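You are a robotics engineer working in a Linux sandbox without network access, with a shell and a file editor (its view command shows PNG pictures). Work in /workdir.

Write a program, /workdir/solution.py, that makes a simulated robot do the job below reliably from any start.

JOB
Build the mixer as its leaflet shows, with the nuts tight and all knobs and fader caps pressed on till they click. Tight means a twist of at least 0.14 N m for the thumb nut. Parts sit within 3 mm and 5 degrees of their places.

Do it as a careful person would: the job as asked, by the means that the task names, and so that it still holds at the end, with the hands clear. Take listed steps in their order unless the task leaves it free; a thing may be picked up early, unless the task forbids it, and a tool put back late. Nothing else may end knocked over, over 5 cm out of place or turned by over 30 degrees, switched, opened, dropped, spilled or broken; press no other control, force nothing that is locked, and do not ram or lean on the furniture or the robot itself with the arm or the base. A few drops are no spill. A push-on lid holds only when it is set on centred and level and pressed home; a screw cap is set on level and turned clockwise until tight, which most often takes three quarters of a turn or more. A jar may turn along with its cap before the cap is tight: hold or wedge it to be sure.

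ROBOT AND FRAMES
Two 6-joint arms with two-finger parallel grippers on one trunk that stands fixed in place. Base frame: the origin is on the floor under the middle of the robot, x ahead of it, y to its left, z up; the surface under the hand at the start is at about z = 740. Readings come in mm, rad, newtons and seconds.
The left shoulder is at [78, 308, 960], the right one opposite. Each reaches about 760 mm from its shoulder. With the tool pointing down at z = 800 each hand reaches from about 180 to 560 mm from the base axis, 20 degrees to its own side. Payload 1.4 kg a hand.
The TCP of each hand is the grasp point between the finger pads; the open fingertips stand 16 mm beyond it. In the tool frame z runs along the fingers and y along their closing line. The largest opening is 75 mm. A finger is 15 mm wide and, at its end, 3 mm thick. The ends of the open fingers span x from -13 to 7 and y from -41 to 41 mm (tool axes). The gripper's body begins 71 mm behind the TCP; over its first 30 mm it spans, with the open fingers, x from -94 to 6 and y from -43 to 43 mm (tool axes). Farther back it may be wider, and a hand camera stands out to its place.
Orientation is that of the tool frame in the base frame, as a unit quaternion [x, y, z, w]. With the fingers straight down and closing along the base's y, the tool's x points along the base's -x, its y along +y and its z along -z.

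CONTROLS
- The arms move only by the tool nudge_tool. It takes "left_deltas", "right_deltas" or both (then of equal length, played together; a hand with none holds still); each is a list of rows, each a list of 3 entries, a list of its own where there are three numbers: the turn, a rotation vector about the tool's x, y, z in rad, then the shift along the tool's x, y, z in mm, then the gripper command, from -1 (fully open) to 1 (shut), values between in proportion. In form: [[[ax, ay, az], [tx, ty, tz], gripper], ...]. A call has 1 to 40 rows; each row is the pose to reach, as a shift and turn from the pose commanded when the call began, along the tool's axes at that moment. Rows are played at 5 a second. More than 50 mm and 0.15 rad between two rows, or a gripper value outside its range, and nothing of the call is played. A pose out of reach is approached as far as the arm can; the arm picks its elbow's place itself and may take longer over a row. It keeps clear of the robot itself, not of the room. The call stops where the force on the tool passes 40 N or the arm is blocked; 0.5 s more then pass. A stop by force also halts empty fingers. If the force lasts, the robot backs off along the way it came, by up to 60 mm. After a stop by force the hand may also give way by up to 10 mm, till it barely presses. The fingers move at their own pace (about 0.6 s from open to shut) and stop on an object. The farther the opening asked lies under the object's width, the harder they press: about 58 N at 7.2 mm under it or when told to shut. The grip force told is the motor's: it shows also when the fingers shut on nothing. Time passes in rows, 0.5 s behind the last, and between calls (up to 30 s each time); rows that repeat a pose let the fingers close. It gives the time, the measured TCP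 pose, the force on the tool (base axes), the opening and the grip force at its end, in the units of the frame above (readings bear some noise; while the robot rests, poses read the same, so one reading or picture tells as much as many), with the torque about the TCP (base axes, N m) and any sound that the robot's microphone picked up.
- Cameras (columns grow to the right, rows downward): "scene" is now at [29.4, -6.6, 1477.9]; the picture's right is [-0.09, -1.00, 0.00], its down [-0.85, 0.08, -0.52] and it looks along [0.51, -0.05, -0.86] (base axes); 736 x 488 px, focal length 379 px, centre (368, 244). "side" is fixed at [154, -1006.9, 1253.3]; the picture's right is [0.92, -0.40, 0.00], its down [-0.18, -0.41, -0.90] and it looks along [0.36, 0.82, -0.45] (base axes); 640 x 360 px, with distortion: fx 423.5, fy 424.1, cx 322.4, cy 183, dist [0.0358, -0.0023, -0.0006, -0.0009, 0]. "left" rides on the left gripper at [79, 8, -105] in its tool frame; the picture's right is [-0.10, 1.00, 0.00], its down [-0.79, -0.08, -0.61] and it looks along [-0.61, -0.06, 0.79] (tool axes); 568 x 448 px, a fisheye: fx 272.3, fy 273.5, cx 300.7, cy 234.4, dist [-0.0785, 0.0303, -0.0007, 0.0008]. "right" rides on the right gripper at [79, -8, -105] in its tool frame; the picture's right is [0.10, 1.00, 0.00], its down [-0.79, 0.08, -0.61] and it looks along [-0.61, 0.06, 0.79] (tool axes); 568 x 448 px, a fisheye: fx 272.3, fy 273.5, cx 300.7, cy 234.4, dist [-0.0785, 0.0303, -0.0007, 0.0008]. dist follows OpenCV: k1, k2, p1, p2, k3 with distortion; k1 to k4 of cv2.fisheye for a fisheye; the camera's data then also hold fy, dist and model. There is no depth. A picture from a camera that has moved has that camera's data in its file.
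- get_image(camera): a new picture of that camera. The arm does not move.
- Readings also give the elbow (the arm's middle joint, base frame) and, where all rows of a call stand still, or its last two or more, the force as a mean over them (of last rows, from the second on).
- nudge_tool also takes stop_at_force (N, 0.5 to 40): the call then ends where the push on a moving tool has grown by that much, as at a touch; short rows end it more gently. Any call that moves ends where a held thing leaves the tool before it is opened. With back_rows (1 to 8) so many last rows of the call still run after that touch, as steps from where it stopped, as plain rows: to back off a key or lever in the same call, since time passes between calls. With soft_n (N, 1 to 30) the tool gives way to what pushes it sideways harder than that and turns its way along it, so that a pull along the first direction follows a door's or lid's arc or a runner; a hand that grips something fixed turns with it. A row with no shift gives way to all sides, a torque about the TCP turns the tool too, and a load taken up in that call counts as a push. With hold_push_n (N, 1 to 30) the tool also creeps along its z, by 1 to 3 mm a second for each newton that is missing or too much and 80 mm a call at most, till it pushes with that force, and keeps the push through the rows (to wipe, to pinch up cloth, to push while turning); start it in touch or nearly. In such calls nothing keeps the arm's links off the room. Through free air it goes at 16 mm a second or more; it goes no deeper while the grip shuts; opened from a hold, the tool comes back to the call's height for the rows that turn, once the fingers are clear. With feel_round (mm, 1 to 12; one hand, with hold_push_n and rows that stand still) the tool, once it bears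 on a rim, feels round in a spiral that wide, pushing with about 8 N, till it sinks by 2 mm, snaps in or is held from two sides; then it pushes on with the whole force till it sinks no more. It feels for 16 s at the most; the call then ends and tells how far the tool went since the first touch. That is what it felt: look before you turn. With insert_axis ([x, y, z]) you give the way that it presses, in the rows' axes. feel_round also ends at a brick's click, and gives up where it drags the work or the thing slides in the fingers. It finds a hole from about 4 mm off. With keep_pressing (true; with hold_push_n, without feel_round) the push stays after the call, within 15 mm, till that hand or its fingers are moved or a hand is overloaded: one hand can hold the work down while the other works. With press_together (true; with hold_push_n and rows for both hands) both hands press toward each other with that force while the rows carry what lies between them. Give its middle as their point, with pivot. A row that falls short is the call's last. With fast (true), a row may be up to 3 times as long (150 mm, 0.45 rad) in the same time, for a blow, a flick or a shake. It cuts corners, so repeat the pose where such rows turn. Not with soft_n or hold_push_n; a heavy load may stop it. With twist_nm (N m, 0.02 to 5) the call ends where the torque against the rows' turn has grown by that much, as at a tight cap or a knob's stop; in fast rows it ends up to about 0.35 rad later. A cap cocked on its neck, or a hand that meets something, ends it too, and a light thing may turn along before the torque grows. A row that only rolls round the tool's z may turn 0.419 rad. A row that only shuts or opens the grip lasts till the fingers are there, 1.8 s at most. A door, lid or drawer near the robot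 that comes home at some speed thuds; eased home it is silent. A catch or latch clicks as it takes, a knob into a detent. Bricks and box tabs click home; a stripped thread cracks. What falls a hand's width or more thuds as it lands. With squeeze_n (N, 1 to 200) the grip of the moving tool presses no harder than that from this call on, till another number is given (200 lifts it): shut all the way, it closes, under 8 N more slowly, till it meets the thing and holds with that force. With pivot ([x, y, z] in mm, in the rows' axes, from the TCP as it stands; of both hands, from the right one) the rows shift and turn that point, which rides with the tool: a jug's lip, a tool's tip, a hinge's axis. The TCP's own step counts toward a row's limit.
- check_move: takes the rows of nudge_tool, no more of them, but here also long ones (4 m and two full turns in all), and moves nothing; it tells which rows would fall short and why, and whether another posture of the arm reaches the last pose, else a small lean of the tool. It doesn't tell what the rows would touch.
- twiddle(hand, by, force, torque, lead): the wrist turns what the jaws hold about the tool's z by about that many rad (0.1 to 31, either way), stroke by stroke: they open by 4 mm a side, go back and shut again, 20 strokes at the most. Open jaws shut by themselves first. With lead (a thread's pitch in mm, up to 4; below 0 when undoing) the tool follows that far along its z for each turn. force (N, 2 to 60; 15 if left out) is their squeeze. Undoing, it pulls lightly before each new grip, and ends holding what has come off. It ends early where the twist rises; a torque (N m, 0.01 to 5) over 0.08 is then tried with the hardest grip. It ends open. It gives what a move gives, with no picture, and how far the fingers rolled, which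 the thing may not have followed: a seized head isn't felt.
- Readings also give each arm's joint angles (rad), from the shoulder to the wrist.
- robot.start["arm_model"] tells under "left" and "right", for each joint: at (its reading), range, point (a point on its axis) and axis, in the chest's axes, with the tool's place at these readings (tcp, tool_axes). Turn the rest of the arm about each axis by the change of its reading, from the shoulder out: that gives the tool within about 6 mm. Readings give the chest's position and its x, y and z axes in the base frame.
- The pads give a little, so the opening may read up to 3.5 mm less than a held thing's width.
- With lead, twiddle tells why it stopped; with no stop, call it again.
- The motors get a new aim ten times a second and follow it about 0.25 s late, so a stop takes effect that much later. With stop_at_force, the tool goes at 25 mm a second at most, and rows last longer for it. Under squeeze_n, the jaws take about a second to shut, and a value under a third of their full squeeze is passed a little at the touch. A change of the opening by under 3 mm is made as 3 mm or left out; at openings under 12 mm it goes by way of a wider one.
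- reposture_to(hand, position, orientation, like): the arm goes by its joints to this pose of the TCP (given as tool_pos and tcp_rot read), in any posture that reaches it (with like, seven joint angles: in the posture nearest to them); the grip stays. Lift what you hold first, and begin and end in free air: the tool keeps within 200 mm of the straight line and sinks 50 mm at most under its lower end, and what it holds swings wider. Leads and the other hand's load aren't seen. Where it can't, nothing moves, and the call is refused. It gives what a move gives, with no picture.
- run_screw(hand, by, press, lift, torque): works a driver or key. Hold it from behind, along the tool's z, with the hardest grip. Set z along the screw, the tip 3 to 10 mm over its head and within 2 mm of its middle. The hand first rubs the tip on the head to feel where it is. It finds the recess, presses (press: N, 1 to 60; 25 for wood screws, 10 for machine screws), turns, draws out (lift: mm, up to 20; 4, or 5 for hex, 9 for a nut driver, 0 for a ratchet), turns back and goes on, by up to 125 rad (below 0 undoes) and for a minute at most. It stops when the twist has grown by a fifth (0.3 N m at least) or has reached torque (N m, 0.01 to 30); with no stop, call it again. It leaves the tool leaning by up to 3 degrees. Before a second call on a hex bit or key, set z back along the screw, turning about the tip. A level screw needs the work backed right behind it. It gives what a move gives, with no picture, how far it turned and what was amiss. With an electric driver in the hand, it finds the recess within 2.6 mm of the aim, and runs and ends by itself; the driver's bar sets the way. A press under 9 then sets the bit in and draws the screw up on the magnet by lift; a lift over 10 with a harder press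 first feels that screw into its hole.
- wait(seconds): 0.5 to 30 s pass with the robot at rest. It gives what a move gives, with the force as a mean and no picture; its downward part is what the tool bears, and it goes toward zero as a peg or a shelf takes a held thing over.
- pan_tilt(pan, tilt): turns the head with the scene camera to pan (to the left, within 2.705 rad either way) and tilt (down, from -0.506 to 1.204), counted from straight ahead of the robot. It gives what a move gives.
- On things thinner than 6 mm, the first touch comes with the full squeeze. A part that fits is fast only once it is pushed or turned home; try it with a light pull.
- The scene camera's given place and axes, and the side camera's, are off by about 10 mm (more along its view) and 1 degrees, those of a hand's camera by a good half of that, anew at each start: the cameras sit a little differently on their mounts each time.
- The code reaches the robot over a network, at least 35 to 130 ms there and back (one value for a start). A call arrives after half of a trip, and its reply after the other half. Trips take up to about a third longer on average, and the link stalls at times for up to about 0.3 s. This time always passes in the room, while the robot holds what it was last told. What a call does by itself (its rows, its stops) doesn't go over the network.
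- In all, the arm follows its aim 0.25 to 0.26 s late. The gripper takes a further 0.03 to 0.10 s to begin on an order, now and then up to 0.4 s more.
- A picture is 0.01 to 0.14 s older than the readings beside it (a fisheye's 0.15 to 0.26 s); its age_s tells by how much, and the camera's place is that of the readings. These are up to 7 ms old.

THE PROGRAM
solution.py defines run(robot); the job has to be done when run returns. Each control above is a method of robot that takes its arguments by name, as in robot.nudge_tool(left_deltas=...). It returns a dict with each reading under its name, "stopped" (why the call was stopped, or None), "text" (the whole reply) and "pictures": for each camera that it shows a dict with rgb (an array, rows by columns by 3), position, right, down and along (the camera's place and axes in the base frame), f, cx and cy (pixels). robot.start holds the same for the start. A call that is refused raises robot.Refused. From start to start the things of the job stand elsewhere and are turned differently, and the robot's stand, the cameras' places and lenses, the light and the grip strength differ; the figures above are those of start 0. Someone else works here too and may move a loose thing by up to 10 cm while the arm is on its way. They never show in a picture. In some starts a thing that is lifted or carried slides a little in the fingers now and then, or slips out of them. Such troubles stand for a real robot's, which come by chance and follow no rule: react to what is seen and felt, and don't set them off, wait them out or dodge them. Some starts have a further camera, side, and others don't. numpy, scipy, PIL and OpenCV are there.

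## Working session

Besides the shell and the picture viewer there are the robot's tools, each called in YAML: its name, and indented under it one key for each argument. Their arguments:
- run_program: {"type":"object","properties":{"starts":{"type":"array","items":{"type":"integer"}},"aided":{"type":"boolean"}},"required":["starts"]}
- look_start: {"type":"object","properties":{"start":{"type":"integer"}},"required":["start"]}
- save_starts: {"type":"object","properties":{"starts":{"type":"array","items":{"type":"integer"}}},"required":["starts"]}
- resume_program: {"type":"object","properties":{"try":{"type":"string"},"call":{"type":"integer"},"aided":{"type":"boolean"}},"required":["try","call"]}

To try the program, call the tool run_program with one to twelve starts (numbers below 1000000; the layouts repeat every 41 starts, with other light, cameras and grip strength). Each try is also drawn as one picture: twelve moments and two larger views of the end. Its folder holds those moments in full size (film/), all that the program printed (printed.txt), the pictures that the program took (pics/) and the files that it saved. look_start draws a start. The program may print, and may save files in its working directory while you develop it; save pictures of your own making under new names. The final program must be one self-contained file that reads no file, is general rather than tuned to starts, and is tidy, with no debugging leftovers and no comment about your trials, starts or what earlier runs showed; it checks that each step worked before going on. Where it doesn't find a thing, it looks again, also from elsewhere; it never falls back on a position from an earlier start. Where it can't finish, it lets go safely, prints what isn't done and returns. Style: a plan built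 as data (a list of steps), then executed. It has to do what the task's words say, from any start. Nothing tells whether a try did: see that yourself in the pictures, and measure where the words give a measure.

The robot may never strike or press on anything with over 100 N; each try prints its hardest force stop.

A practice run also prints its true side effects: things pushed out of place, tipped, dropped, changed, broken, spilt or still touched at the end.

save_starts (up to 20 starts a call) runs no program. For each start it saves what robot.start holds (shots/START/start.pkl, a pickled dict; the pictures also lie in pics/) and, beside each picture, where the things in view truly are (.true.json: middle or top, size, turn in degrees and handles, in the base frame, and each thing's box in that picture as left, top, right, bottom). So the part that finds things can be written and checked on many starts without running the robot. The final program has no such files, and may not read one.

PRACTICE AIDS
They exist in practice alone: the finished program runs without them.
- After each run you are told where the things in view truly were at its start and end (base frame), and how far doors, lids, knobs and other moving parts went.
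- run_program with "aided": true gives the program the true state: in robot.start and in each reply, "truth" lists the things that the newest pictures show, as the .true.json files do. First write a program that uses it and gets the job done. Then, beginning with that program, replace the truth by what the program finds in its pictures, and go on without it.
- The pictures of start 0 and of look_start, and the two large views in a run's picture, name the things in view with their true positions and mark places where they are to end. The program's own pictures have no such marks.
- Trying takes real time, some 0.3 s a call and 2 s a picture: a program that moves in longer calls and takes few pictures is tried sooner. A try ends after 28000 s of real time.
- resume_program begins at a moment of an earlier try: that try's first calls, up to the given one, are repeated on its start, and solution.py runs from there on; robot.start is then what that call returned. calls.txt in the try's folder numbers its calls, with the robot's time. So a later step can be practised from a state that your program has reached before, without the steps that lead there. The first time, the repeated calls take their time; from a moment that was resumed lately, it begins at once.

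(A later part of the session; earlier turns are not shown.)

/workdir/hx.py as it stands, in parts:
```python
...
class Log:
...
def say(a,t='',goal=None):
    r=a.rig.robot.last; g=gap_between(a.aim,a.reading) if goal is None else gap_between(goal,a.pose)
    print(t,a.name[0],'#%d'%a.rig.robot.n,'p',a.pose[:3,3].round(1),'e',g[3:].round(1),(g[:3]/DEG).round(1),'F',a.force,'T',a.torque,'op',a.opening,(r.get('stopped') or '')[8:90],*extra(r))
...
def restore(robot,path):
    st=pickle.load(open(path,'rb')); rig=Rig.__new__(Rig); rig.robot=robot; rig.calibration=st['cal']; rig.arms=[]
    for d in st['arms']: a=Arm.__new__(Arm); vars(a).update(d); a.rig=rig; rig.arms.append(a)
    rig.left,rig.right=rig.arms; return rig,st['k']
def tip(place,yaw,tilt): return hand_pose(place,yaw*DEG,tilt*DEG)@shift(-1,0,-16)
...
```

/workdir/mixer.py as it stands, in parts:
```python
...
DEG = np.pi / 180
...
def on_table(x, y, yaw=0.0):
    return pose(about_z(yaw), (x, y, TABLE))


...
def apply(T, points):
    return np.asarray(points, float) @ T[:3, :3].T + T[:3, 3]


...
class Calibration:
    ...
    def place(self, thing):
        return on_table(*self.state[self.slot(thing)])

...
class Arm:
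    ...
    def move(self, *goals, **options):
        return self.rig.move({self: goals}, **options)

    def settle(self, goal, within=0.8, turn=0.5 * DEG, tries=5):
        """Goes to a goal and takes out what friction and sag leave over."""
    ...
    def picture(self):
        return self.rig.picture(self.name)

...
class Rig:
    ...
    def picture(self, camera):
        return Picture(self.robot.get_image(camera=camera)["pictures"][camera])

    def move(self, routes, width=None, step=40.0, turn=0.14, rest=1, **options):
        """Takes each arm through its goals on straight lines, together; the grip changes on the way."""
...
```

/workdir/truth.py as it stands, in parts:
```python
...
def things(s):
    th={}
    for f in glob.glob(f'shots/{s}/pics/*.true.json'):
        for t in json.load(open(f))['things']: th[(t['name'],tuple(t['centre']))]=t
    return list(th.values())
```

```bash
cd /workdir; cat src/b_vision.py
```

```text
# ---------------------------------------------------------------- pictures and outline fitting

ANY = (-1, -1, -1)
OPPONENT = np.array([[0.4, 0.55, 0.25], [0.95, -1.05, 0.1], [0.45, 0.45, -0.9]])
BODY_ROW = 325  # the gripper's body fills a hand camera's picture from this row on


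class Picture:
    """A camera's picture with its lens model. Points are in the camera's own frame."""

    def __init__(self, data):
        self.rgb = np.asarray(data["rgb"])
        axes = Rotation.from_matrix(np.array([data["right"], data["down"], data["along"]]).T)
        self.pose = pose(axes.as_matrix(), data["position"])
        self.focal = np.array([data["f"], data.get("fy", data["f"])])
        self.centre = np.array([data["cx"], data["cy"]])
        self.fisheye = data["dist"] if data.get("model") == "fisheye" else None
        self.slopes = {}

    def stretch(self, angle):
        return np.polyval([*self.fisheye[::-1], 1], angle ** 2)

    def project(self, points):
        if self.fisheye is None:
            return points[..., :2] / points[..., 2:] * self.focal + self.centre
        radius = norm(points[..., :2], axis=-1) + 1e-9
        angle = np.minimum(np.arctan2(radius, points[..., 2]), 1.6)
        return points[..., :2] * (angle * self.stretch(angle) / radius)[..., None] * self.focal + self.centre

    def rays(self, pixels):
        flat = (np.asarray(pixels, float) - self.centre) / self.focal
        radius = norm(flat, axis=-1) + 1e-9
        angle = np.arctan(radius)
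        if self.fisheye is not None:
            for _ in range(8):
                angle = radius / self.stretch(angle)
        return np.concatenate([flat * (np.sin(angle) / radius)[..., None], np.cos(angle)[..., None]], -1)

    def shows(self, pixels, rim=5):
        rows, columns = self.rgb.shape[:2]
        if self.fisheye is None:
            return ((pixels > rim) & (pixels < [columns - 1 - rim, rows - 1 - rim])).all(-1)
        inside = ((pixels > rim) & (pixels < [columns - 1 - rim, BODY_ROW])).all(-1)
        return inside & (norm((pixels - self.centre) / self.focal, axis=-1) < 0.98)

    def colours(self, pixels):
        pixels = pixels.astype(np.float32)
        return cv2.remap(self.rgb, pixels[..., 0], pixels[..., 1], cv2.INTER_LINEAR).astype(float)

    def gradients(self, blur):
        if blur not in self.slopes:
            smooth = cv2.GaussianBlur(self.rgb.astype(np.float32), (0, 0), blur)
            level = cv2.GaussianBlur(smooth.mean(2), (0, 0), 3)[..., None]
            gain = (130 / (level + 30)) ** 0.7 * blur / 8
            smooth = smooth @ OPPONENT.T.astype(np.float32)
            self.slopes[blur] = [cv2.Sobel(smooth, cv2.CV_32F, *way) * gain for way in ((1, 0), (0, 1))]
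        return self.slopes[blur]


class Solid:
    """A convex body between two matching polygons; a flat one is a mark on a surface."""

    def __init__(self, lower, upper, top, side=None, tracked=True, flat=False):
        V = self.corners = np.vstack([lower, upper]).astype(float)
        n = len(lower)
        i, j = np.arange(n), (np.arange(n) + 1) % n
        self.middle = V.mean(0)
        self.radius = norm(V - self.middle, axis=1).max()
        normals = np.vstack([np.cross(V[j + n] - V[i], V[i + n] - V[j]), np.cross(V[1] - V[0], V[2] - V[1]),
                             np.cross(V[n + 1] - V[n], V[n + 2] - V[n + 1])])
        faces = np.vstack([(V[i] + V[j] + V[i + n] + V[j + n]) / 4, V[:n].mean(0), V[n:].mean(0)])
        outward = np.sign(((faces - self.middle) * normals).sum(1))
        self.normals = normals * (outward / norm(normals, axis=1))[:, None]
        self.offsets = (self.normals * faces).sum(1)
        edges = np.vstack([np.c_[i + n, j + n, i, 0 * i + n + 1], np.c_[i, j, i, 0 * i + n], np.c_[j, j + n, i, j]])
        self.edges = edges[:n] if flat else edges  # two corners and two faces each
        self.sharp = (self.normals[self.edges[:, 2]] * self.normals[self.edges[:, 3]]).sum(1) < 0.6
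        side = np.multiply(top, 0.62) if side is None else side
        self.colours = np.where((self.normals[:, 2] > 0.6)[:, None] | flat, top, side).astype(float)
        self.tracked = tracked


def box(xs, ys, zs, *colours, **options):
    ring = [(xs[0], ys[0]), (xs[1], ys[0]), (xs[1], ys[1]), (xs[0], ys[1])]
    return Solid(*([(x, y, z) for x, y in ring] for z in zs), *colours, **options)


def around(middle, half):
    return middle - half, middle + half


def cylinder(x, y, radius, zs, *colours, sides=16, **options):
    angles = np.arange(sides) * 2 * np.pi / sides
    ring = np.c_[np.cos(angles), np.sin(angles)] * 2 / (1 + np.cos(np.pi / sides))
    rings = (np.c_[ring * r + (x, y), np.full(sides, z)] for r, z in zip(np.broadcast_to(radius, 2), zs))
    return Solid(*rings, *colours, **options)


def cast(scene, rays):
    """Colour, index and distance of the solid that each ray meets. scene: (solids, pose) pairs."""
    colour, index, depth = np.full((len(rays), 3), -1.0), np.full(len(rays), -1), np.full(len(rays), np.inf)
    count = itertools.count()
    for solids, T in scene:
        eye, ways = -T[:3, 3] @ T[:3, :3], rays @ T[:3, :3]
        for solid, k in zip(solids, count):
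            sight = solid.middle - eye
            tangent = sight @ sight - solid.radius ** 2
            near = np.nonzero(ways @ sight > (np.sqrt(tangent) if tangent > 0 else -np.inf))[0]
            if len(near):
                slope = ways[near] @ solid.normals.T
                reach = (solid.offsets - solid.normals @ eye) / np.where(abs(slope) < 1e-9, 1e-9, slope)
                entries = np.where(slope <= -1e-9, reach, -np.inf)
                entry, leave = entries.max(1), np.where(slope > -1e-9, reach, np.inf).min(1)
                hit = (0 < entry) & (entry < leave) & (entry < depth[near])
                near = near[hit]
                colour[near], index[near], depth[near] = solid.colours[entries.argmax(1)[hit]], k, entry[hit]
    return colour, index, depth


class Outline:
    """The visible edge points of a model, with their normals and colour steps in a picture."""

    def __init__(self, picture, solids, T, others=(), spacing=4.0):
        self.picture = picture
        eye = -T[:3, 3] @ T[:3, :3]
        ends, owner = [], []
        for k, solid in enumerate(solids):
            if solid.tracked:
                a, b = (solid.normals @ eye > solid.offsets)[solid.edges[:, 2:]].T
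                ends.append(solid.corners[solid.edges[(a != b) | (a & b & solid.sharp), :2]])
                owner += [k] * len(ends[-1])
        ends = np.vstack(ends)
        lengths = norm(np.diff(picture.project(apply(T, ends)), axis=1)[:, 0], axis=1)
        counts = np.minimum(lengths / spacing + np.arange(len(ends)) * 0.618 % 1, 60).astype(int)
        edge = np.repeat(np.arange(len(ends)), counts)
        part = (np.arange(len(edge)) - (np.cumsum(counts) - counts)[edge] + 0.5) / counts[edge]
        along = (ends[:, 1] - ends[:, 0])[edge]
        self.points, self.owner = ends[edge, 0] + part[:, None] * along, np.array(owner, int)[edge]
        self.pixels = picture.project(apply(T, self.points))
        along = picture.project(apply(T, self.points + along * 1e-3)) - self.pixels
        self.normals = along[:, ::-1] * [-1, 1] / (norm(along, axis=1)[:, None] + 1e-12)
        self.steps = np.zeros_like(self.points)
        self.keep(picture.shows(self.pixels))
        beside = np.vstack([self.pixels + 0.6 * self.normals, self.pixels - 0.6 * self.normals])
        colour, index, depth = (np.array(np.split(a, 2)) for a in cast([(solids, T), *others], picture.rays(beside)))
        own = index == self.owner
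        in_front = np.where(own, np.inf, depth).min(0) > norm(apply(T, self.points), axis=1) - 6
        unknown = colour[..., 0] < 0
        steps = (colour[0] - colour[1]) @ OPPONENT.T
        sizes = norm(steps, axis=1)
        self.steps = np.where(unknown.any(0)[:, None], 0, steps / (sizes[:, None] + 1e-9))
        self.keep(own.any(0) & in_front & (unknown.any(0) | (sizes > 22)) & ~(unknown.all(0) & own.all(0)))

    def __len__(self):
        return len(self.points)

    def keep(self, which):
        for name in ("points", "owner", "pixels", "normals", "steps"):
            setattr(self, name, getattr(self, name)[which])

    def response(self, offsets, blur):
        """How strongly the picture shows each point's edge at the given pixel offsets from it."""
        at = (self.pixels[:, None] + offsets).astype(np.float32)
        gx, gy = (cv2.remap(g, at[..., 0], at[..., 1], cv2.INTER_CUBIC if blur < 1 else cv2.INTER_LINEAR)
                  for g in self.picture.gradients(blur))
        nx, ny = self.normals.T[..., None, None].astype(np.float32)
        across, along = gx * nx + gy * ny, gy * nx - gx * ny
        size = norm(across, axis=-1)
        expected = (across * self.steps[:, None].astype(np.float32)).sum(-1)
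        match = np.where(self.steps.any(1)[:, None], expected, 0.7 * size)
        return match * np.clip(match / (np.hypot(size, 1.5 * norm(along, axis=-1)) + 1e-3), 0, 1)

    def nearest_edges(self, reach):
        """For each point the offset of the best edge along its normal, and a weight for it."""
        way = np.arange(-reach - 0.5, reach + 0.51, 0.5)
        offsets, aside = way[:, None] * self.normals[:, None], 0.8 * self.normals[:, None, ::-1] * [1, -1]
        r = sum(self.response(offsets + s * aside, 0.8 if reach < 6 else 1.2) for s in (-1, 1)) / 2
        mid = r[:, 1:-1]
        peaks = (mid >= r[:, :-2]) & (mid > r[:, 2:]) & (mid > 2.2)
        merit = peaks * mid / (mid + 6) * np.exp(-0.7 * (way[1:-1] / reach) ** 2)
        best = merit.argmax(1)
        a, b, c = (r[np.arange(len(r)), best + k] for k in range(3))
        between = 0.25 * np.clip((a - c) / np.minimum(a - 2 * b + c, -1e-6), -1, 1)
        return way[best + 1] + between, (merit.max(1) > 0) * b / (b + 6)

    def jacobian(self, T, normals):
        """Pixel shifts along the normals for a small turn and shift of the model in its own frame."""
        points = apply(T, self.points)
        pixels = self.picture.project(points)
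        slopes = np.stack([((self.picture.project(points + 0.01 * axis) - pixels) * normals).sum(1) * 100
                           for axis in T[:3, :3].T], 1)
        return np.c_[np.cross(self.points, slopes), slopes]


class Fit:
    """A model drawn onto a picture's edges, from `start`, and held near `guess` by `spread`."""

    def __init__(self, picture, solids, guess, spread, others=(), start=None, reaches=(10, 6, 4, 2.5, 2), spacing=4.0):
        self.pose, self.quality, self.merit = guess if start is None else start, 0.0, 0.0
        prior = np.diag(np.asarray(spread, float) ** -2)
        for reach in reaches:
            outline = Outline(picture, solids, self.pose, others, spacing)
            if len(outline) < 8:
                return
            offsets, strength = outline.nearest_edges(reach)
            A, away, x = outline.jacobian(self.pose, outline.normals), untwist(inv(guess) @ self.pose), np.zeros(6)
            for limit in np.geomspace(reach * 1.3, max(reach * 0.4, 1.3), 6):
                weights = strength * np.clip(1 - ((offsets - A @ x) / limit) ** 2, 0, 1) ** 2 / (reach * 0.35) ** 2
                self.information = A.T @ (A * weights[:, None]) + prior
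                x = np.linalg.solve(self.information, A.T @ (weights * offsets) - prior @ away)
            self.pose = self.pose @ twist(x)
        self.outline, self.found = outline, (strength > 0) & (abs(offsets - A @ x) < 1)
        self.quality = self.found.mean()
        self.merit = self.quality * len(outline) ** 0.3


def likely_poses(picture, solids, T, others, slide, roll, zoom, count):
    """Poses near T whose outlines match best when slid (px), rolled and zoomed in the picture."""
    outline = Outline(picture, solids, T, others, 5.0)
    if len(outline) < 8:
        return []
    outline.keep(np.random.default_rng(0).permutation(len(outline))[:300])
    n, step, middle = len(outline), 2.5, outline.pixels.mean(0)
    spokes = outline.pixels - middle
    size = norm(spokes, axis=1).max()
    half, pad = int(slide / step) + 1, int(size * np.hypot(roll, zoom) / step) + 2
    line = np.arange(-half - pad, half + pad + 1) * step
    r = outline.response(np.stack(np.meshgrid(line, line), -1).reshape(-1, 2), 1.6).reshape(n, len(line), -1)
    windows = np.lib.stride_tricks.sliding_window_view(r / (r + 6), (2 * half + 1,) * 2, axis=(1, 2))
    trials = []
    for angle, scale in itertools.product(*(np.arange(-int(v * size / 4), int(v * size / 4) + 1) * 4 / size
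                                            for v in (roll, zoom))):
        warped = (1 + scale) * spokes @ about_z(angle)[:2, :2]
        column, row = (np.round((warped - spokes) / step).astype(int) + pad).T
        scores = windows[np.arange(n), row, column].sum(0)
        best = np.array(np.unravel_index(scores.argmax(), scores.shape))
        trials.append((scores.max(), middle + warped + step * (best[::-1] - half)))
    chosen, poses = [], []
    for _, pixels in sorted(trials, key=lambda trial: -trial[0]):
        if len(chosen) < count and all(norm(pixels - other, axis=1).mean() > 5 for other in chosen):
            chosen.append(pixels)
            X, damping = T, np.diag(np.array([0.01, 0.01, 0.05, 30, 30, 30]) ** -2)
            for _ in range(3):
                A = np.vstack([outline.jacobian(X, axis) for axis in np.eye(2)])
                miss = (pixels - picture.project(apply(X, outline.points))).T.ravel()
                X = X @ twist(np.linalg.solve(A.T @ A / n + damping, A.T @ miss / n))
            poses.append(X)
    return poses


def locate(picture, solids, guess, spread, others=(), slide=40, roll=6 * DEG, zoom=0.08, count=3):
    """The best fit of a model whose pose in the camera's frame is roughly known."""
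    starts = [guess] + likely_poses(picture, solids, guess, others, slide, roll, zoom, count)
    return max((Fit(picture, solids, guess, spread, others, start) for start in starts), key=lambda fit: fit.merit)
```

```bash
cd /workdir; cat src/c_models.py; cat src/d_rig.py
```

```text
# ---------------------------------------------------------------- the kit and the fingers
# The mixer's frame has x towards the MAIN side, y towards the GAIN row and z up from its foot.

COLUMNS = (-69, -23, 23, 69)  # CH1, CH2, CH3, MAIN
GAIN_ROW, TONE_ROW, MAIN_ROW, FADER_ROW = 52, 14, -36, -38
STUDS = [(x, y) for x in (-111, 111) for y in (-76, 76)]
RACK_SLOTS = (-66, -22, 22, 66)
RACK_FLOOR, CASE_FLOOR, PLATE_FOOT, PLATE_TOP, STUD_TOP, SHAFT_TOP, LEVER_TOP = 6.0, 8.0, 49.0, 50.5, 60.5, 68.0, 63.0
HANDLE_X, HANDLE_Z = 111.0, 31.0
SIGNS = (-1, 1)
GROUND = [box((-900, 900), (-900, 900), (-20, 0), (112, 130, 145), tracked=False)]


def card_model(main, x=0.0, z=0.0):
    board = ((200, 75, 65), (125, 38, 25)) if main else ((70, 125, 75), (40, 58, 25))
    solids = [box(around(x, 1.26), (-72, 72), (z, z + 35.7), *board)]
    solids += [box(around(x, 2.4), (s * 72, s * 80), (z, z + 37.7), (62, 60, 60), (38, 35, 35)) for s in SIGNS]
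    for y in (GAIN_ROW, MAIN_ROW if main else TONE_ROW):
        solids += [box(around(x, 5.85), around(y, 6.9), (z + 26.6, z + 39.5), (55, 90, 95), (40, 58, 52)),
                   cylinder(x, y, 2.5, (z + 39.5, z + 60), (170, 165, 160), (125, 115, 105), sides=10)]
    if not main:
        solids += [box(around(x, 4.7), around(FADER_ROW, 31.9), (z + 28.6, z + 39.7), ANY),
                   box(around(x, 1.2), around(FADER_ROW, 4), (z + 39.7, z + 55), ANY)]
    return solids


def rack_model():
    solids = [box((-88.2, 88.2), (-83.1, 83.1), (0, RACK_FLOOR), (155, 115, 75))]
    for a, b in zip((-89.5, *RACK_SLOTS), (*RACK_SLOTS, 89.5)):
        solids += [box((a + 1.6, b - 1.6), around(s * 64, 4.9), (RACK_FLOOR, 26), (190, 140, 90), (110, 70, 35))
                   for s in SIGNS]
    return solids


def case_model():
    wall, red = ((80, 80, 82), (48, 48, 50)), (175, 50, 40)
    solids = [box((-122, 122), (-86, 86), (2, CASE_FLOOR), (35, 105, 55))]
    for s in SIGNS:
        solids += [box((-126.7, 126.7), (s * 85.9, s * 89.5), (2, PLATE_FOOT), *wall),
                   box((s * 122, s * 126.7), (-86, 86), (2, PLATE_FOOT), *wall),
                   box((s * 126.7, s * 137.1), (-90.7, 90.7), (2, 48.2), (125, 85, 60))]
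        for x in COLUMNS:
            main = x == COLUMNS[-1]
            solids.append(box(around(x + s * 4.7, 1.75), (-29.6, 29.6), (CASE_FLOOR, 12.8), red if main else (40, 40, 40)))
            solids += [box(around(x + s * 6.2, 1.6), around(end * 78.9, 7.2), (CASE_FLOOR, 42.3), red if main else (200, 195, 175))
                       for end in SIGNS]
    for x, y in STUDS:
        solids += [cylinder(x, y, 5.5, (CASE_FLOOR, PLATE_FOOT), (170, 170, 170), ANY, sides=6, tracked=False),
                   cylinder(x, y, 1.9, (PLATE_FOOT, STUD_TOP), ANY, sides=8)]
    return solids


def plate_model(z=0.0, hole=(85, 100, 110)):
    cream, face = (225, 215, 190), (z + 1.5, z + 1.52)
    solids = [box((-125, 125), (-90, 90), (z, face[0]), cream, cream)]
    for x in COLUMNS:
        main = x == COLUMNS[-1]
        solids += [cylinder(x, y, 4.35, face, hole, flat=True) for y in (GAIN_ROW, MAIN_ROW if main else TONE_ROW)]
        if not main:
            solids.append(box(around(x, 2.7), around(FADER_ROW, 28), face, hole, flat=True))
    solids += [cylinder(x, y, 3.4, face, hole, flat=True) for x, y in STUDS]
    for k, lamp in enumerate([(170, 60, 50), (200, 160, 60)] + [(75, 130, 70)] * 4):
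        solids += [box(around(x, 3.1), around(23.1 - 5.83 * k, 1.6), face, lamp, flat=True) for x in (64, 74)]
    for x in (-HANDLE_X, HANDLE_X):
        solids += [cylinder(x, y, 5, (face[0], z + 30), ANY, sides=6, tracked=False) for y in (-32, 32)]
        solids.append(box(around(x, 4), (-36, 36), around(z + HANDLE_Z, 4), ANY, tracked=False))
    return solids


# A finger's sections from tip to root, in the tool's frame: z, x from, x to, y from, y to.
FINGER = ((16, -4.7, 7.2, 0, 2.6), (-8.9, -24.8, 6.5, 0.3, 7.4), (-48, -65.8, 7.2, 4.2, 22.9), (-70, -80, 7, 4, 24))


def finger_model(opening):
    solids = []
    for s in SIGNS:
        rings = [[(x, s * (opening / 2 + y), z) for x, y in ((x0, y0), (x1, y0), (x1, y1), (0.3 * x0 + 0.7 * x1, y1))]
                 for z, x0, x1, y0, y1 in FINGER]
        solids += [Solid(rings[k + 1], rings[k], (30, 30, 32), (30, 30, 32), tracked=k < 2) for k in range(3)]
    return solids


# ---------------------------------------------------------------- the robot

LOOSE = (0.2, 0.2, 0.2, 50, 50, 50)
FULL_OPENING = 75.0
TRIM_LIMIT = np.array([0.1, 0.1, 0.1, 15, 15, 15])
BACKDROP = ([box((-5e3, 5e3), (-5e3, 5e3), (900, 910), (120, 125, 130), (120, 125, 130), tracked=False)], np.eye(4))


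class Calibration:
    """A Kalman filter for the errors of both arms' readings and the places of the large things."""

    ARM_SPREAD = np.array([0.03, 0.03, 0.04, 0.06, 0.04, 0.05, 0.002, 0.006, 0.012, 0.012, 0.004, 0.008])
    NOISE = np.diag([0.004, 0.004, 0.003, 1.2, 1.2, 1.0]) ** 2
    THINGS = ("case", "rack", "plate")

    def __init__(self):
        self.state = np.zeros(2 * len(self.ARM_SPREAD) + 3 * len(self.THINGS))
        self.covariance = np.diag(np.r_[self.ARM_SPREAD, self.ARM_SPREAD, np.ones(3 * len(self.THINGS))] ** 2)

    def slot(self, thing):
        first = 2 * len(self.ARM_SPREAD) + 3 * self.THINGS.index(thing)
        return slice(first, first + 3)

    def place(self, thing):
        return on_table(*self.state[self.slot(thing)])

    def put(self, thing, T, spread=30.0):
        slot = self.slot(thing)
        self.state[slot] = *T[:2, 3], yaw_of(T)
        self.covariance[slot], self.covariance[:, slot] = 0, 0
        self.covariance[slot, slot] = np.diag([spread, spread, spread / 200]) ** 2

    def effects(self, reading, side):
        """How joint offsets, sag under the arm's weight and a leaning base would move the tool."""
        q = backward(reading, side)
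        J = forward(q, side)[1]
        lever = -(J[5] + np.cross(J[:3].T, reading[:3, :3] @ [-35, 0, -100])[:, 2]) / 100
        lever[1:3] += np.array([5.8 * np.sin(q[1]), 0]) + 1.8 * np.sin(q[1] + q[2] - FOREARM_BEND)
        arm = reading[:3, 3] - ARM_BASE * [1, side, 1]
        H, first = np.zeros((6, len(self.state))), len(self.ARM_SPREAD) * (side < 0)
        H[:, first:first + len(self.ARM_SPREAD)] = np.c_[J, (J * lever)[:, 1:5],
                                                         np.vstack([np.eye(3), np.cross(np.eye(3), arm).T])[:, :2]]
        return H

    def true_pose(self, reading, side):
        return moved(reading, self.effects(reading, side) @ self.state)

    def reading_for(self, T, side):
        reading = T
        for _ in range(4):
            reading = moved(T, -self.effects(reading, side) @ self.state)
        return reading

    def learn(self, thing, reading, side, thing_in_tool, height=0.0):
        """Takes in one sighting; says whether it agreed with what is known."""
        place, slot = self.place(thing) @ shift(z=height), self.slot(thing)
        seen = place @ inv(thing_in_tool)
        surprise = gap_between(self.true_pose(reading, side), seen)
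        H = self.effects(reading, side)
        H[3:5, slot][:, :2] = -np.eye(2)
        H[:, slot.stop - 1] = -np.r_[UP, np.cross(UP, seen[:3, 3] - place[:3, 3])]
        S = H @ self.covariance @ H.T + self.NOISE
        self.misfit = surprise @ np.linalg.solve(S, surprise)
        if self.misfit > 60:
            return False
        gain = self.covariance @ H.T @ inv(S)
        self.state += gain @ surprise
        self.covariance -= gain @ S @ gain.T
        return True


class Arm:
    """One arm with its gripper and camera. Its goals are true poses; `aim` is what it was last told."""

    def __init__(self, rig, name, side):
        self.rig, self.name, self.side = rig, name, side
        self.read(rig.robot.start)
        self.aim, self.width = self.reading, self.opening
        self.trim = np.zeros(6)
        self.tool_in_camera = inv(Picture(rig.robot.start["pictures"][name]).pose) @ self.reading

    def read(self, reply):
        turn, place = reply[self.name + "_tcp_rot"], reply[self.name + "_tool_pos"]
        self.reading = pose(Rotation.from_quat(turn).as_matrix(), place)
        self.opening = reply[self.name + "_opening"]
        self.force = np.array(reply[self.name + "_wrist_force"])
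        self.torque = np.array(reply[self.name + "_torque"])

    @property
    def pose(self):
        return self.rig.calibration.true_pose(self.reading, self.side)

    @property
    def camera(self):
        return self.pose @ inv(self.tool_in_camera)

    def aim_for(self, goal):
        return moved(self.rig.calibration.reading_for(goal, self.side), self.trim)

    def move(self, *goals, **options):
        return self.rig.move({self: goals}, **options)

    def settle(self, goal, within=0.8, turn=0.5 * DEG, tries=5):
        """Goes to a goal and takes out what friction and sag leave over."""
        for _ in range(tries):
            self.move(goal)
            miss = gap_between(self.pose, goal)
            if norm(miss[3:]) < within and norm(miss[:3]) < turn:
                break
            self.trim = np.clip(self.trim + 0.8 * miss, -TRIM_LIMIT, TRIM_LIMIT)

    def grip(self, width, squeeze=200):
        return self.rig.play({self: [self.aim] * (7 if squeeze < 200 else 3)}, width, squeeze_n=squeeze)

    def picture(self):
        return self.rig.picture(self.name)

    def fingers(self):
        return finger_model(self.opening), self.tool_in_camera

    def find_fingers(self, picture):
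        """Learns from the fingers' outline how the camera really sits on the gripper."""
        fit = locate(picture, finger_model(self.opening), self.tool_in_camera, (0.008, 0.008, 0.008, 5, 5, 5),
                     [BACKDROP], slide=35, roll=0, zoom=0.12)
        if fit.quality > 0.7:
            self.tool_in_camera = fit.pose
        return fit


class Rig:
    """The robot's controls, with both arms' readings kept up to date."""

    def __init__(self, robot):
        self.robot, self.calibration = robot, Calibration()
        self.left, self.right = self.arms = Arm(self, "left", 1), Arm(self, "right", -1)

    def call(self, control, **arguments):
        reply = getattr(self.robot, control)(**arguments)
        for arm in self.arms:
            arm.read(reply)
        return reply

    def picture(self, camera):
        return Picture(self.robot.get_image(camera=camera)["pictures"][camera])

    def move(self, routes, width=None, step=40.0, turn=0.14, rest=1, **options):
        """Takes each arm through its goals on straight lines, together; the grip changes on the way."""
        aims = {arm: [arm.aim] + [arm.aim_for(goal) for goal in goals] for arm, goals in routes.items()}
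        paths = {arm: [] for arm in routes}
        for leg in range(min(map(len, routes.values()))):
            gaps = {arm: gap_between(*aims[arm][leg:leg + 2]) for arm in routes}
            count = int(max(max(norm(gap[:3]) / turn, norm(gap[3:]) / step) for gap in gaps.values())) + 1
            for arm, gap in gaps.items():
                paths[arm] += [moved(aims[arm][leg], gap * (k + 1) / count) for k in range(count)]
        return self.play({arm: path + [aims[arm][-1]] * rest for arm, path in paths.items()}, width, **options)

    def play(self, paths, width=None, **options):
        for first in range(0, max(map(len, paths.values())), 40):
            rows = {}
            for arm, path in paths.items():
                arm.width = arm.width if width is None else width
                grip = float(np.clip(1 - 2 * arm.width / FULL_OPENING, -1, 1))
                steps = [untwist(inv(arm.aim) @ aim) for aim in path[first:first + 40]]
                rows[arm.name + "_deltas"] = [[step[:3].tolist(), step[3:].tolist(), grip] for step in steps]
            reply = self.call("nudge_tool", **rows, **options)
            for arm, path in paths.items():
                arm.aim = arm.reading if reply["stopped"] else path[first:first + 40][-1]
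            if reply["stopped"]:
                break
        return reply
```

```bash
cd /workdir; cat hx.py; cat dv.py; cat show.py; cat solution.py; cat truth.py
```

```text
import json,pickle,time,numpy as np
import mixer as M
from mixer import *
np.set_printoptions(precision=2,suppress=True,linewidth=170)
class Log:
    def __init__(s,robot): s.r=robot; s.start=robot.start; s.Refused=robot.Refused; s.f=open('log.jsonl','w'); s.n=0; s.w('start',{},robot.start); s.last=robot.start
    def w(s,n,k,r):
        d={a:b for a,b in r.items() if a not in('pictures','text')}; d['extra']=extra(r)
        s.f.write(json.dumps({'n':s.n,'call':n,'args':{a:(len(b) if a.endswith('deltas') else b) for a,b in k.items()},'r':d},default=lambda o:o.tolist())+'\n'); s.f.flush()
    def __getattr__(s,n):
        def f(**k):
            r=getattr(s.r,n)(**k); s.n+=1; s.w(n,k,r); s.last=r; return r
        return f
def extra(r): return [l[:230] for l in r['text'].split('\n') if l and not l.startswith(('left_','right_','time','chest','head','left joints','right joints','stops so far','stopped in row'))]
def find(r,n): return [t for t in r['truth'] if t['name']==n]
def say(a,t='',goal=None):
    r=a.rig.robot.last; g=gap_between(a.aim,a.reading) if goal is None else gap_between(goal,a.pose)
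    print(t,a.name[0],'#%d'%a.rig.robot.n,'p',a.pose[:3,3].round(1),'e',g[3:].round(1),(g[:3]/DEG).round(1),'F',a.force,'T',a.torque,'op',a.opening,(r.get('stopped') or '')[8:90],*extra(r))
MODELS={'rack':rack_model()+[b for x in RACK_SLOTS for b in card_model(x==22,x,6)]+GROUND,'case':case_model()+GROUND,'plate':plate_model()+GROUND}
def init(rig,st):
    for n,k,off in(('main card','rack',-22),('mixer case','case',0),('faceplate','plate',0)):
        t=find(st,n)[0]; rig.calibration.put(k,on_table(*t['centre'][:2],t['yaw']*DEG)@shift(off))
    for a in rig.arms: a.find_fingers(Picture(st['pictures'][a.name]))
def see(a,k,slide=40,model=None,others=(),pic=None):
    pic=pic or a.picture(); cal=a.rig.calibration; g=inv(a.camera)@cal.place(k)
    f=locate(pic,model or MODELS[k],g,LOOSE,[a.fingers(),*others],slide); X=inv(a.tool_in_camera)@f.pose
    ok=f.quality>.6 and cal.learn(k,a.reading,a.side,X); W=a.pose@X; d=gap_between(cal.place(k),W)
    print(' see',k,'#%d'%a.rig.robot.n,'q%.2f'%f.quality,len(f.outline),ok,'mis%.0f'%getattr(cal,'misfit',0),'jump',(f.pose@inv(g)@a.tool_in_camera-a.tool_in_camera)[:3,3].round(1),'res',d[3:].round(1),(d[:3]/DEG).round(1))
    return W
def dump(rig,name,**k):
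    st=dict(cal=rig.calibration,arms=[{a:b for a,b in vars(x).items() if a!='rig'} for x in rig.arms],k=k); pickle.dump(st,open(f'st_{name}.pkl','wb')); print('DUMP',name,rig.robot.n)
def restore(robot,path):
    st=pickle.load(open(path,'rb')); rig=Rig.__new__(Rig); rig.robot=robot; rig.calibration=st['cal']; rig.arms=[]
    for d in st['arms']: a=Arm.__new__(Arm); vars(a).update(d); a.rig=rig; rig.arms.append(a)
    rig.left,rig.right=rig.arms; return rig,st['k']
def tip(place,yaw,tilt): return hand_pose(place,yaw*DEG,tilt*DEG)@shift(-1,0,-16)
def held(a,model,guess,t='',pic=None,slide=20):
    pic=pic or a.picture(); f=locate(pic,model,a.tool_in_camera@guess,(.1,.1,.1,10,10,10),[a.fingers()],slide); X=inv(a.tool_in_camera)@f.pose; d=untwist(inv(guess)@X)
    print(' held',t,'#%d'%a.rig.robot.n,'q%.2f'%f.quality,len(f.outline),d[3:].round(1),(d[:3]/DEG).round(1),'world lean',(rotation_vector(inv(levelled(a.pose@X))@a.pose@X)/DEG).round(1)); return X,pic
import json,glob,pickle,cv2,numpy as np
import mixer as M
from mixer import *
from mont import mont
from truth import things
np.set_printoptions(precision=2,suppress=True,linewidth=170)
def rdir(run): return sorted(glob.glob(f'/workdir/runs/{run}*'))[0]
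def load(run,i):
    f=glob.glob(f'{rdir(run)}/pics/{int(i):03d}_*.png')[0]; d=json.load(open(f[:-3]+'json')); d['rgb']=cv2.imread(f)[...,::-1].copy(); c=Picture(d); c.name=f.split('_')[-1][:-4]; return c
def save(im,f='v/a.png'): cv2.imwrite('/workdir/'+f,np.ascontiguousarray(im[...,::-1]))
def shot(s): return pickle.load(open(f'/workdir/shots/{s}/start.pkl','rb'))
def draw(pic,fits,k=2,gamma=.75,crop=None):
    im=cv2.resize((255*(pic.rgb/255.)**gamma).astype(np.uint8),None,fx=k,fy=k,interpolation=cv2.INTER_CUBIC); P=[]
    for f in fits:
        o=getattr(f,'outline',f)
        if not hasattr(o,'pixels'): continue
        good=getattr(f,'found',np.ones(len(o),bool)); P.append(o.pixels)
        for p,g in zip(o.pixels,good): cv2.circle(im,tuple(np.round((p+.5)*k-.5).astype(int)),1 if k>2.4 else 0,(0,255,255) if g else (255,0,255),-1)
    if crop is not None and P:
        uv=np.vstack(P); a=np.maximum((uv.min(0)-crop)*k,0).astype(int); b=((uv.max(0)+crop)*k).astype(int); im=im[a[1]:b[1],a[0]:b[0]]
    return np.ascontiguousarray(im[::-1,::-1] if pic.fisheye is not None else im)
import sys,cv2,glob
from mont import mont
# show.py run scale ncols ids...
run=glob.glob(f'runs/{sys.argv[1]}*')[0]; s=float(sys.argv[2]); nc=int(sys.argv[3]); ims=[]
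for i in sys.argv[4:]:
    f=glob.glob(f'{run}/pics/{int(i):03d}_*.png')[0]
    im=cv2.imread(f)
    if 'left' in f or 'right' in f: im=im[::-1,::-1]
    im=cv2.resize(im,None,fx=s,fy=s,interpolation=cv2.INTER_CUBIC)
    cv2.putText(im,i,(5,20),0,.7,(0,255,255),2); ims.append(im)
cv2.imwrite('v/a.png',mont(ims,nc))
import sys; sys.path.insert(0,'/workdir')
from hx import *
def run(robot):
    robot=Log(robot); rig,_=restore(robot,'/workdir/runs/012_start12/st_cards.pkl'); L,R=rig.arms; cal=rig.calibration; robot.n=145
    inrack=[1,3]; incase=[0,3]
    for k,slot in((3,2),(1,1)):
        card=card_model(False); H=tip((0,-17,24),90,28)
        M_=rack_model()+[b for i in inrack for b in card_model(False,RACK_SLOTS[i],6)]+GROUND; S=shift(RACK_SLOTS[k],0,6); inrack.remove(k)
        L.move(shift(z=80)@cal.place('rack')@S@H,width=26); L.settle(shift(z=45)@cal.place('rack')@S@H); W=see(L,'rack',20,M_)
        L.settle(W@S@H); L.grip(0); G=L.pose
        L.move(shift(z=30)@G,step=8); L.move(shift(z=70)@G); X=inv(H)
        S=shift(COLUMNS[slot],0,8); C=case_model()+[b for i in incase for b in card_model(i==3,COLUMNS[i],8)]+GROUND; incase.append(slot); W=cal.place('case')
        L.move(shift(z=68)@W@S@inv(X)); L.settle(shift(z=44)@W@S@inv(X)); W=levelled(see(L,'case',15,C,[(card,L.tool_in_camera@X)]))
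        L.settle(shift(z=40)@W@S@inv(X)); L.move(shift(z=0)@W@S@inv(X),step=5); say(L,'z0',W@S@inv(X)); L.move(shift(z=-10)@W@S@inv(X),step=3); say(L,'z-10',W@S@inv(X))
        L.move(W@S@inv(X),step=4); L.grip(26); L.move(shift(z=70)@L.pose)
    C=case_model()+[b for i in range(4) for b in card_model(i==3,COLUMNS[i],8)]+GROUND; see(L,'case',15,C)
    L.move(hand_pose((300,450,950),0,0))
    H=tip((111,-32,7),90,20)
    W=cal.place('case'); R.move(shift(z=120)@W@H,width=30); see(R,'case',30,C); R.move(shift(z=85)@W@H); see(R,'case',30,C)
    W=cal.place('plate'); R.move(shift(z=120)@W@H); R.settle(shift(z=40)@W@H); W=see(R,'plate'); R.settle(W@H); R.grip(0); G=R.pose; X=inv(H)
    R.move(shift(z=50)@G,step=10); X,_=held(R,plate_model(),X); R.move(shift(z=90)@W@inv(X)); W=cal.place('case'); R.move(shift(z=90)@W@inv(X),step=20)
    dump(rig,'carry',X=X)
    def look():
        nonlocal X,W
        X,pic=held(R,plate_model(hole=ANY),X,slide=5); W=see(R,'case',15,C,[(plate_model(),R.tool_in_camera@X)],pic); d=untwist(inv(W)@R.pose@X); print('  plate vs case',d[3:],d[:3]/DEG); W=levelled(W)
    for z in(85,74,73):
        R.settle(shift(z=z)@W@inv(X),.6,.25*DEG); say(R,'z%d'%z,W@inv(X)); look()
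    for z in(68,64,60,56,52,48,44,40):
        R.move(shift(z=z)@W@inv(X),step=4,rest=2); say(R,'z%d'%z,W@inv(X))
        if z in(64,56): look()
    look(); R.grip(30); R.trim*=0; R.move(shift(z=60)@R.pose); held(R,plate_model(hole=ANY),inv(R.pose)@W@shift(z=49)); dump(rig,'plate')
import json,glob,numpy as np
def things(s):
    th={}
    for f in glob.glob(f'shots/{s}/pics/*.true.json'):
        for t in json.load(open(f))['things']: th[(t['name'],tuple(t['centre']))]=t
    return list(th.values())
```

View /workdir/start0/pics/000_scene.png

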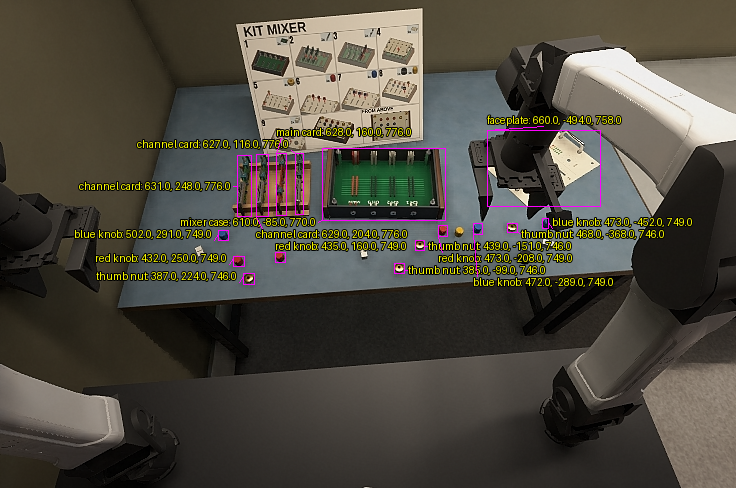

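```bash
cd /workdir; ls runs; ls runs/013_start12 runs/013_start12/pics; python3 -c "
from truth import things
for t in things(12): print(t)
"; ls shots/12/pics; ls v
```

```text
003_start1
004_start1
005_start10
005_start7
006_start12
006_start24
007_start24
008_start24
009_start24
010_start12
011_start12
012_start12
013_start12
runs/013_start12:
calls.txt
film
film.png
log.jsonl
pics
printed.txt
solution.py
st_carry.pkl
st_plate.pkl

runs/013_start12/pics:
172_left.json
172_left.png
177_left.json
177_left.png
188_left.json
188_left.png
201_left.json
201_left.png
217_left.json
217_left.png
227_left.json
227_left.png
230_right.json
230_right.png
232_right.json
232_right.png
240_right.json
240_right.png
248_right.json
248_right.png
256_right.json
256_right.png
263_right.json
263_right.png
269_right.json
269_right.png
272_right.json
272_right.png
276_right.json
276_right.png
281_right.json
281_right.png
284_right.json
284_right.png
{'name': 'mixer case', 'centre': [557.0, -74.0, 770.0], 'size': [276.0, 184.0, 61.0], 'yaw': -88.0, 'tilt': 0, 'foot_top_z': [740.0, 800.0], 'box': [59, 248, 163, 336]}
{'name': 'channel card', 'centre': [522.0, 289.0, 776.0], 'size': [12.0, 160.0, 60.0], 'yaw': -85.0, 'tilt': 0, 'foot_top_z': [746.0, 806.0], 'box': [237, 236, 270, 322]}
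{'name': 'channel card', 'centre': [534.0, 157.0, 776.0], 'size': [12.0, 160.0, 60.0], 'yaw': -85.0, 'tilt': 0, 'foot_top_z': [746.0, 806.0], 'box': [162, 248, 177, 274]}
{'name': 'channel card', 'centre': [526.0, 245.0, 776.0], 'size': [12.0, 160.0, 60.0], 'yaw': -85.0, 'tilt': 0, 'foot_top_z': [746.0, 806.0], 'box': [238, 288, 248, 323]}
{'name': 'main card', 'centre': [530.0, 201.0, 776.0], 'size': [12.0, 160.0, 60.0], 'yaw': -85.0, 'tilt': 0, 'foot_top_z': [746.0, 806.0]}
{'name': 'faceplate', 'centre': [552.0, -402.0, 758.0], 'size': [250.0, 180.0, 35.0], 'yaw': -111.0, 'tilt': 0, 'foot_top_z': [740.0, 775.0], 'box': [25, 248, 90, 313]}
{'name': 'thumb nut', 'centre': [377.0, 110.0, 746.0], 'size': [19.0, 19.0, 13.0], 'yaw': -3.0, 'tilt': 0, 'foot_top_z': [740.0, 753.0], 'box': [132, 205, 144, 218]}
{'name': 'thumb nut', 'centre': [385.0, 226.0, 746.0], 'size': [19.0, 19.0, 13.0], 'yaw': 6.0, 'tilt': 0, 'foot_top_z': [740.0, 753.0], 'box': [189, 200, 203, 215]}
{'name': 'thumb nut', 'centre': [425.0, -152.0, 746.0], 'size': [19.0, 19.0, 13.0], 'yaw': 141.0, 'tilt': 0, 'foot_top_z': [740.0, 753.0], 'box': [69, 240, 76, 249]}
{'name': 'thumb nut', 'centre': [385.0, -428.0, 746.0], 'size': [19.0, 19.0, 13.0], 'yaw': -53.0, 'tilt': 0, 'foot_top_z': [740.0, 753.0], 'box': [22, 234, 28, 242]}
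{'name': 'red knob', 'centre': [328.0, -131.0, 749.0], 'size': [17.0, 17.0, 18.0], 'yaw': -41.0, 'tilt': 0, 'foot_top_z': [740.0, 758.0], 'box': [54, 201, 64, 212]}
{'name': 'red knob', 'centre': [335.0, 232.0, 749.0], 'size': [17.0, 17.0, 18.0], 'yaw': -178.0, 'tilt': 0, 'foot_top_z': [740.0, 758.0], 'box': [183, 168, 199, 185]}
{'name': 'red knob', 'centre': [344.0, -357.0, 749.0], 'size': [17.0, 17.0, 18.0], 'yaw': 55.0, 'tilt': 0, 'foot_top_z': [740.0, 758.0], 'box': [23, 219, 30, 228]}
{'name': 'blue knob', 'centre': [379.0, 338.0, 749.0], 'size': [17.0, 17.0, 18.0], 'yaw': 106.0, 'tilt': 0, 'foot_top_z': [740.0, 758.0], 'box': [260, 186, 275, 203]}
{'name': 'blue knob', 'centre': [347.0, 56.0, 749.0], 'size': [17.0, 17.0, 18.0], 'yaw': 17.0, 'tilt': 0, 'foot_top_z': [740.0, 758.0], 'box': [106, 194, 118, 208]}
{'name': 'blue knob', 'centre': [391.0, 38.0, 749.0], 'size': [17.0, 17.0, 18.0], 'yaw': 29.0, 'tilt': 0, 'foot_top_z': [740.0, 758.0], 'box': [109, 217, 120, 230]}
000_left.json
000_left.png
000_left.true.json
000_right.json
000_right.png
000_right.true.json
000_scene.json
000_scene.png
000_scene.true.json
000_side.json
000_side.png
000_side.true.json
a.png
b.png
```

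```bash
cd /workdir; tail -12 runs/013_start12/printed.txt; tail -5 runs/013_start12/calls.txt; wc -l runs/013_start12/calls.txt; head -3 runs/013_start12/calls.txt | cut -c1-200
```

```text
 held  #239 q0.88 338 [-0.2 -1.1 -0.6] [-1.7  0.1  0.5] world lean [-0.6  0.6  0. ]
 see case #239 q0.56 331 False mis128 jump [ 3.3  1.8 -0.2] res [-8.8  2.7 -3.2] [-0.2  7.5 -0.6]
  plate vs case [-0.72  0.64 59.  ] [6.9  0.8  0.61]
z52 r #240 p [ 461.  -115.8  813.7] e [ 8.5  0.2 54.7] [ 0.1 -1.9  0.2] F [ 5.6  0.5 -3.6] T [-0.33  0.25  0.13] op 10.1 
z48 r #241 p [ 461.2 -115.6  811.7] e [ 8.7  0.5 52.7] [ 0.3 -2.   0.2] F [ 2.5  0.  -0.5] T [-0.27  0.19  0.06] op 10.1 
z44 r #242 p [ 460.9 -115.3  810.5] e [ 8.3  0.8 51.5] [ 0.3 -2.   0.2] F [ 0.9 -1.8  8.2] T [-0.17 -0.06  0.06] op 10.1 
z40 r #243 p [ 460.9 -115.6  809.7] e [ 8.4  0.5 50.7] [ 0.2 -2.   0.1] F [-0.2 -1.8 12. ] T [-0.14 -0.11  0.04] op 10.1 
 held  #244 q0.85 334 [-0.2 -0.8 -0.9] [-2.2  0.2  0.4] world lean [-0.2  0.4  0. ]
 see case #244 q0.56 398 False mis128 jump [ 2.9 -3.1 -0.5] res [-7.   2.9 -4.9] [ 0.3  4.4 -0.3]
  plate vs case [-0.95  2.19 53.62] [4.25 0.18 0.18]
 held  #247 q0.97 380 [1.4 7.8 5.3] [ 0.2  0.2 -0.1] world lean [ 0.2  0.2 -0. ]
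DUMP plate 247
243 294.0 s nudge_tool
244 294.2 s get_image
245 296.3 s nudge_tool
246 297.5 s nudge_tool
247 297.6 s get_image
247 runs/013_start12/calls.txt
1 3.1 s nudge_tool
2 3.1 s get_image
3 4.7 s nudge_tool
```

View /workdir/runs/013_start12/film.png

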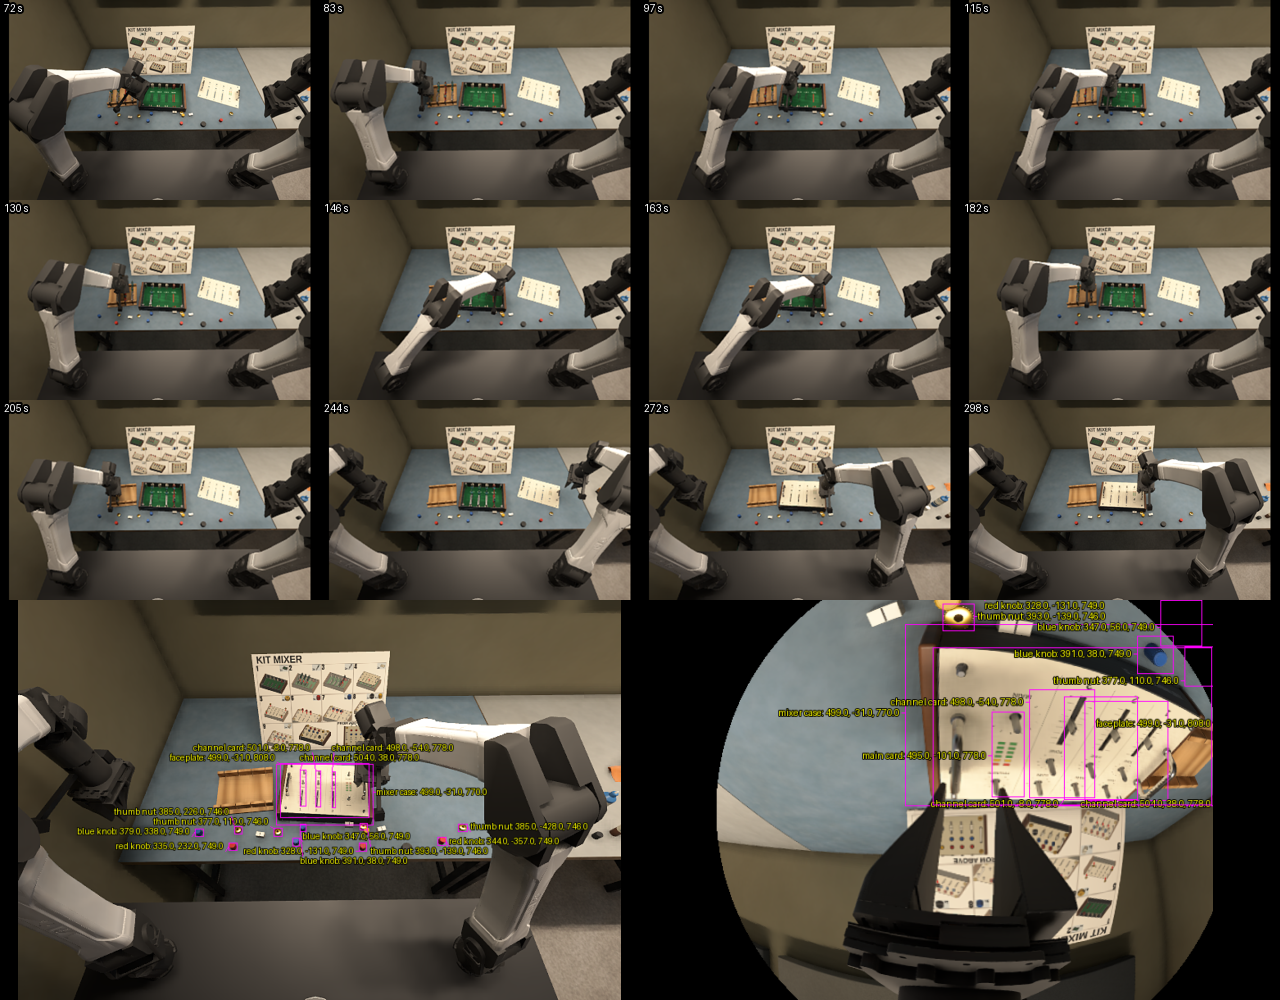

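```bash
cd /workdir; cat > solution.py <<'E'
import sys; sys.path.insert(0,'/workdir')
from hx import *
def run(robot):
    robot=Log(robot); rig,_=restore(robot,'/workdir/runs/013_start12/st_plate.pkl'); L,R=rig.arms; cal=rig.calibration; robot.n=247
    G=cal.place('case')@inv(on_table(499,-31,-94*DEG)); seen={}
    def pic(a):
        a.picture()
        for t in robot.last['truth']:
            if t['size'][0]<40 and 'card' not in t['name']: seen[t['name'],tuple(t['centre'])]=t
    R.move(tip((400,-250,900),0,0),width=45); R.move(tip((400,-450,900),0,0)); rig.picture('scene')
    for x,y in((385,-428),(344,-357),(360,-280),(360,-210),(328,-131)):
        p=apply(G,(x,y,740)); R.move(tip(p+(0,0,70),0,0)); R.settle(tip(p+(0,0,30),0,0)); pic(R); say(R)
    R.move(tip((400,-250,900),0,0))
    for x,y in((377,110),(379,338),(385,226)):
        p=apply(G,(x,y,740)); L.move(tip(p+(0,0,120),0,0),width=45); L.settle(tip(p+(0,0,30),0,0)); pic(L); say(L);  L.move(tip(p+(0,0,120),0,0))
    for t in seen.values(): print(t)
E
```

```text
(no output)
```

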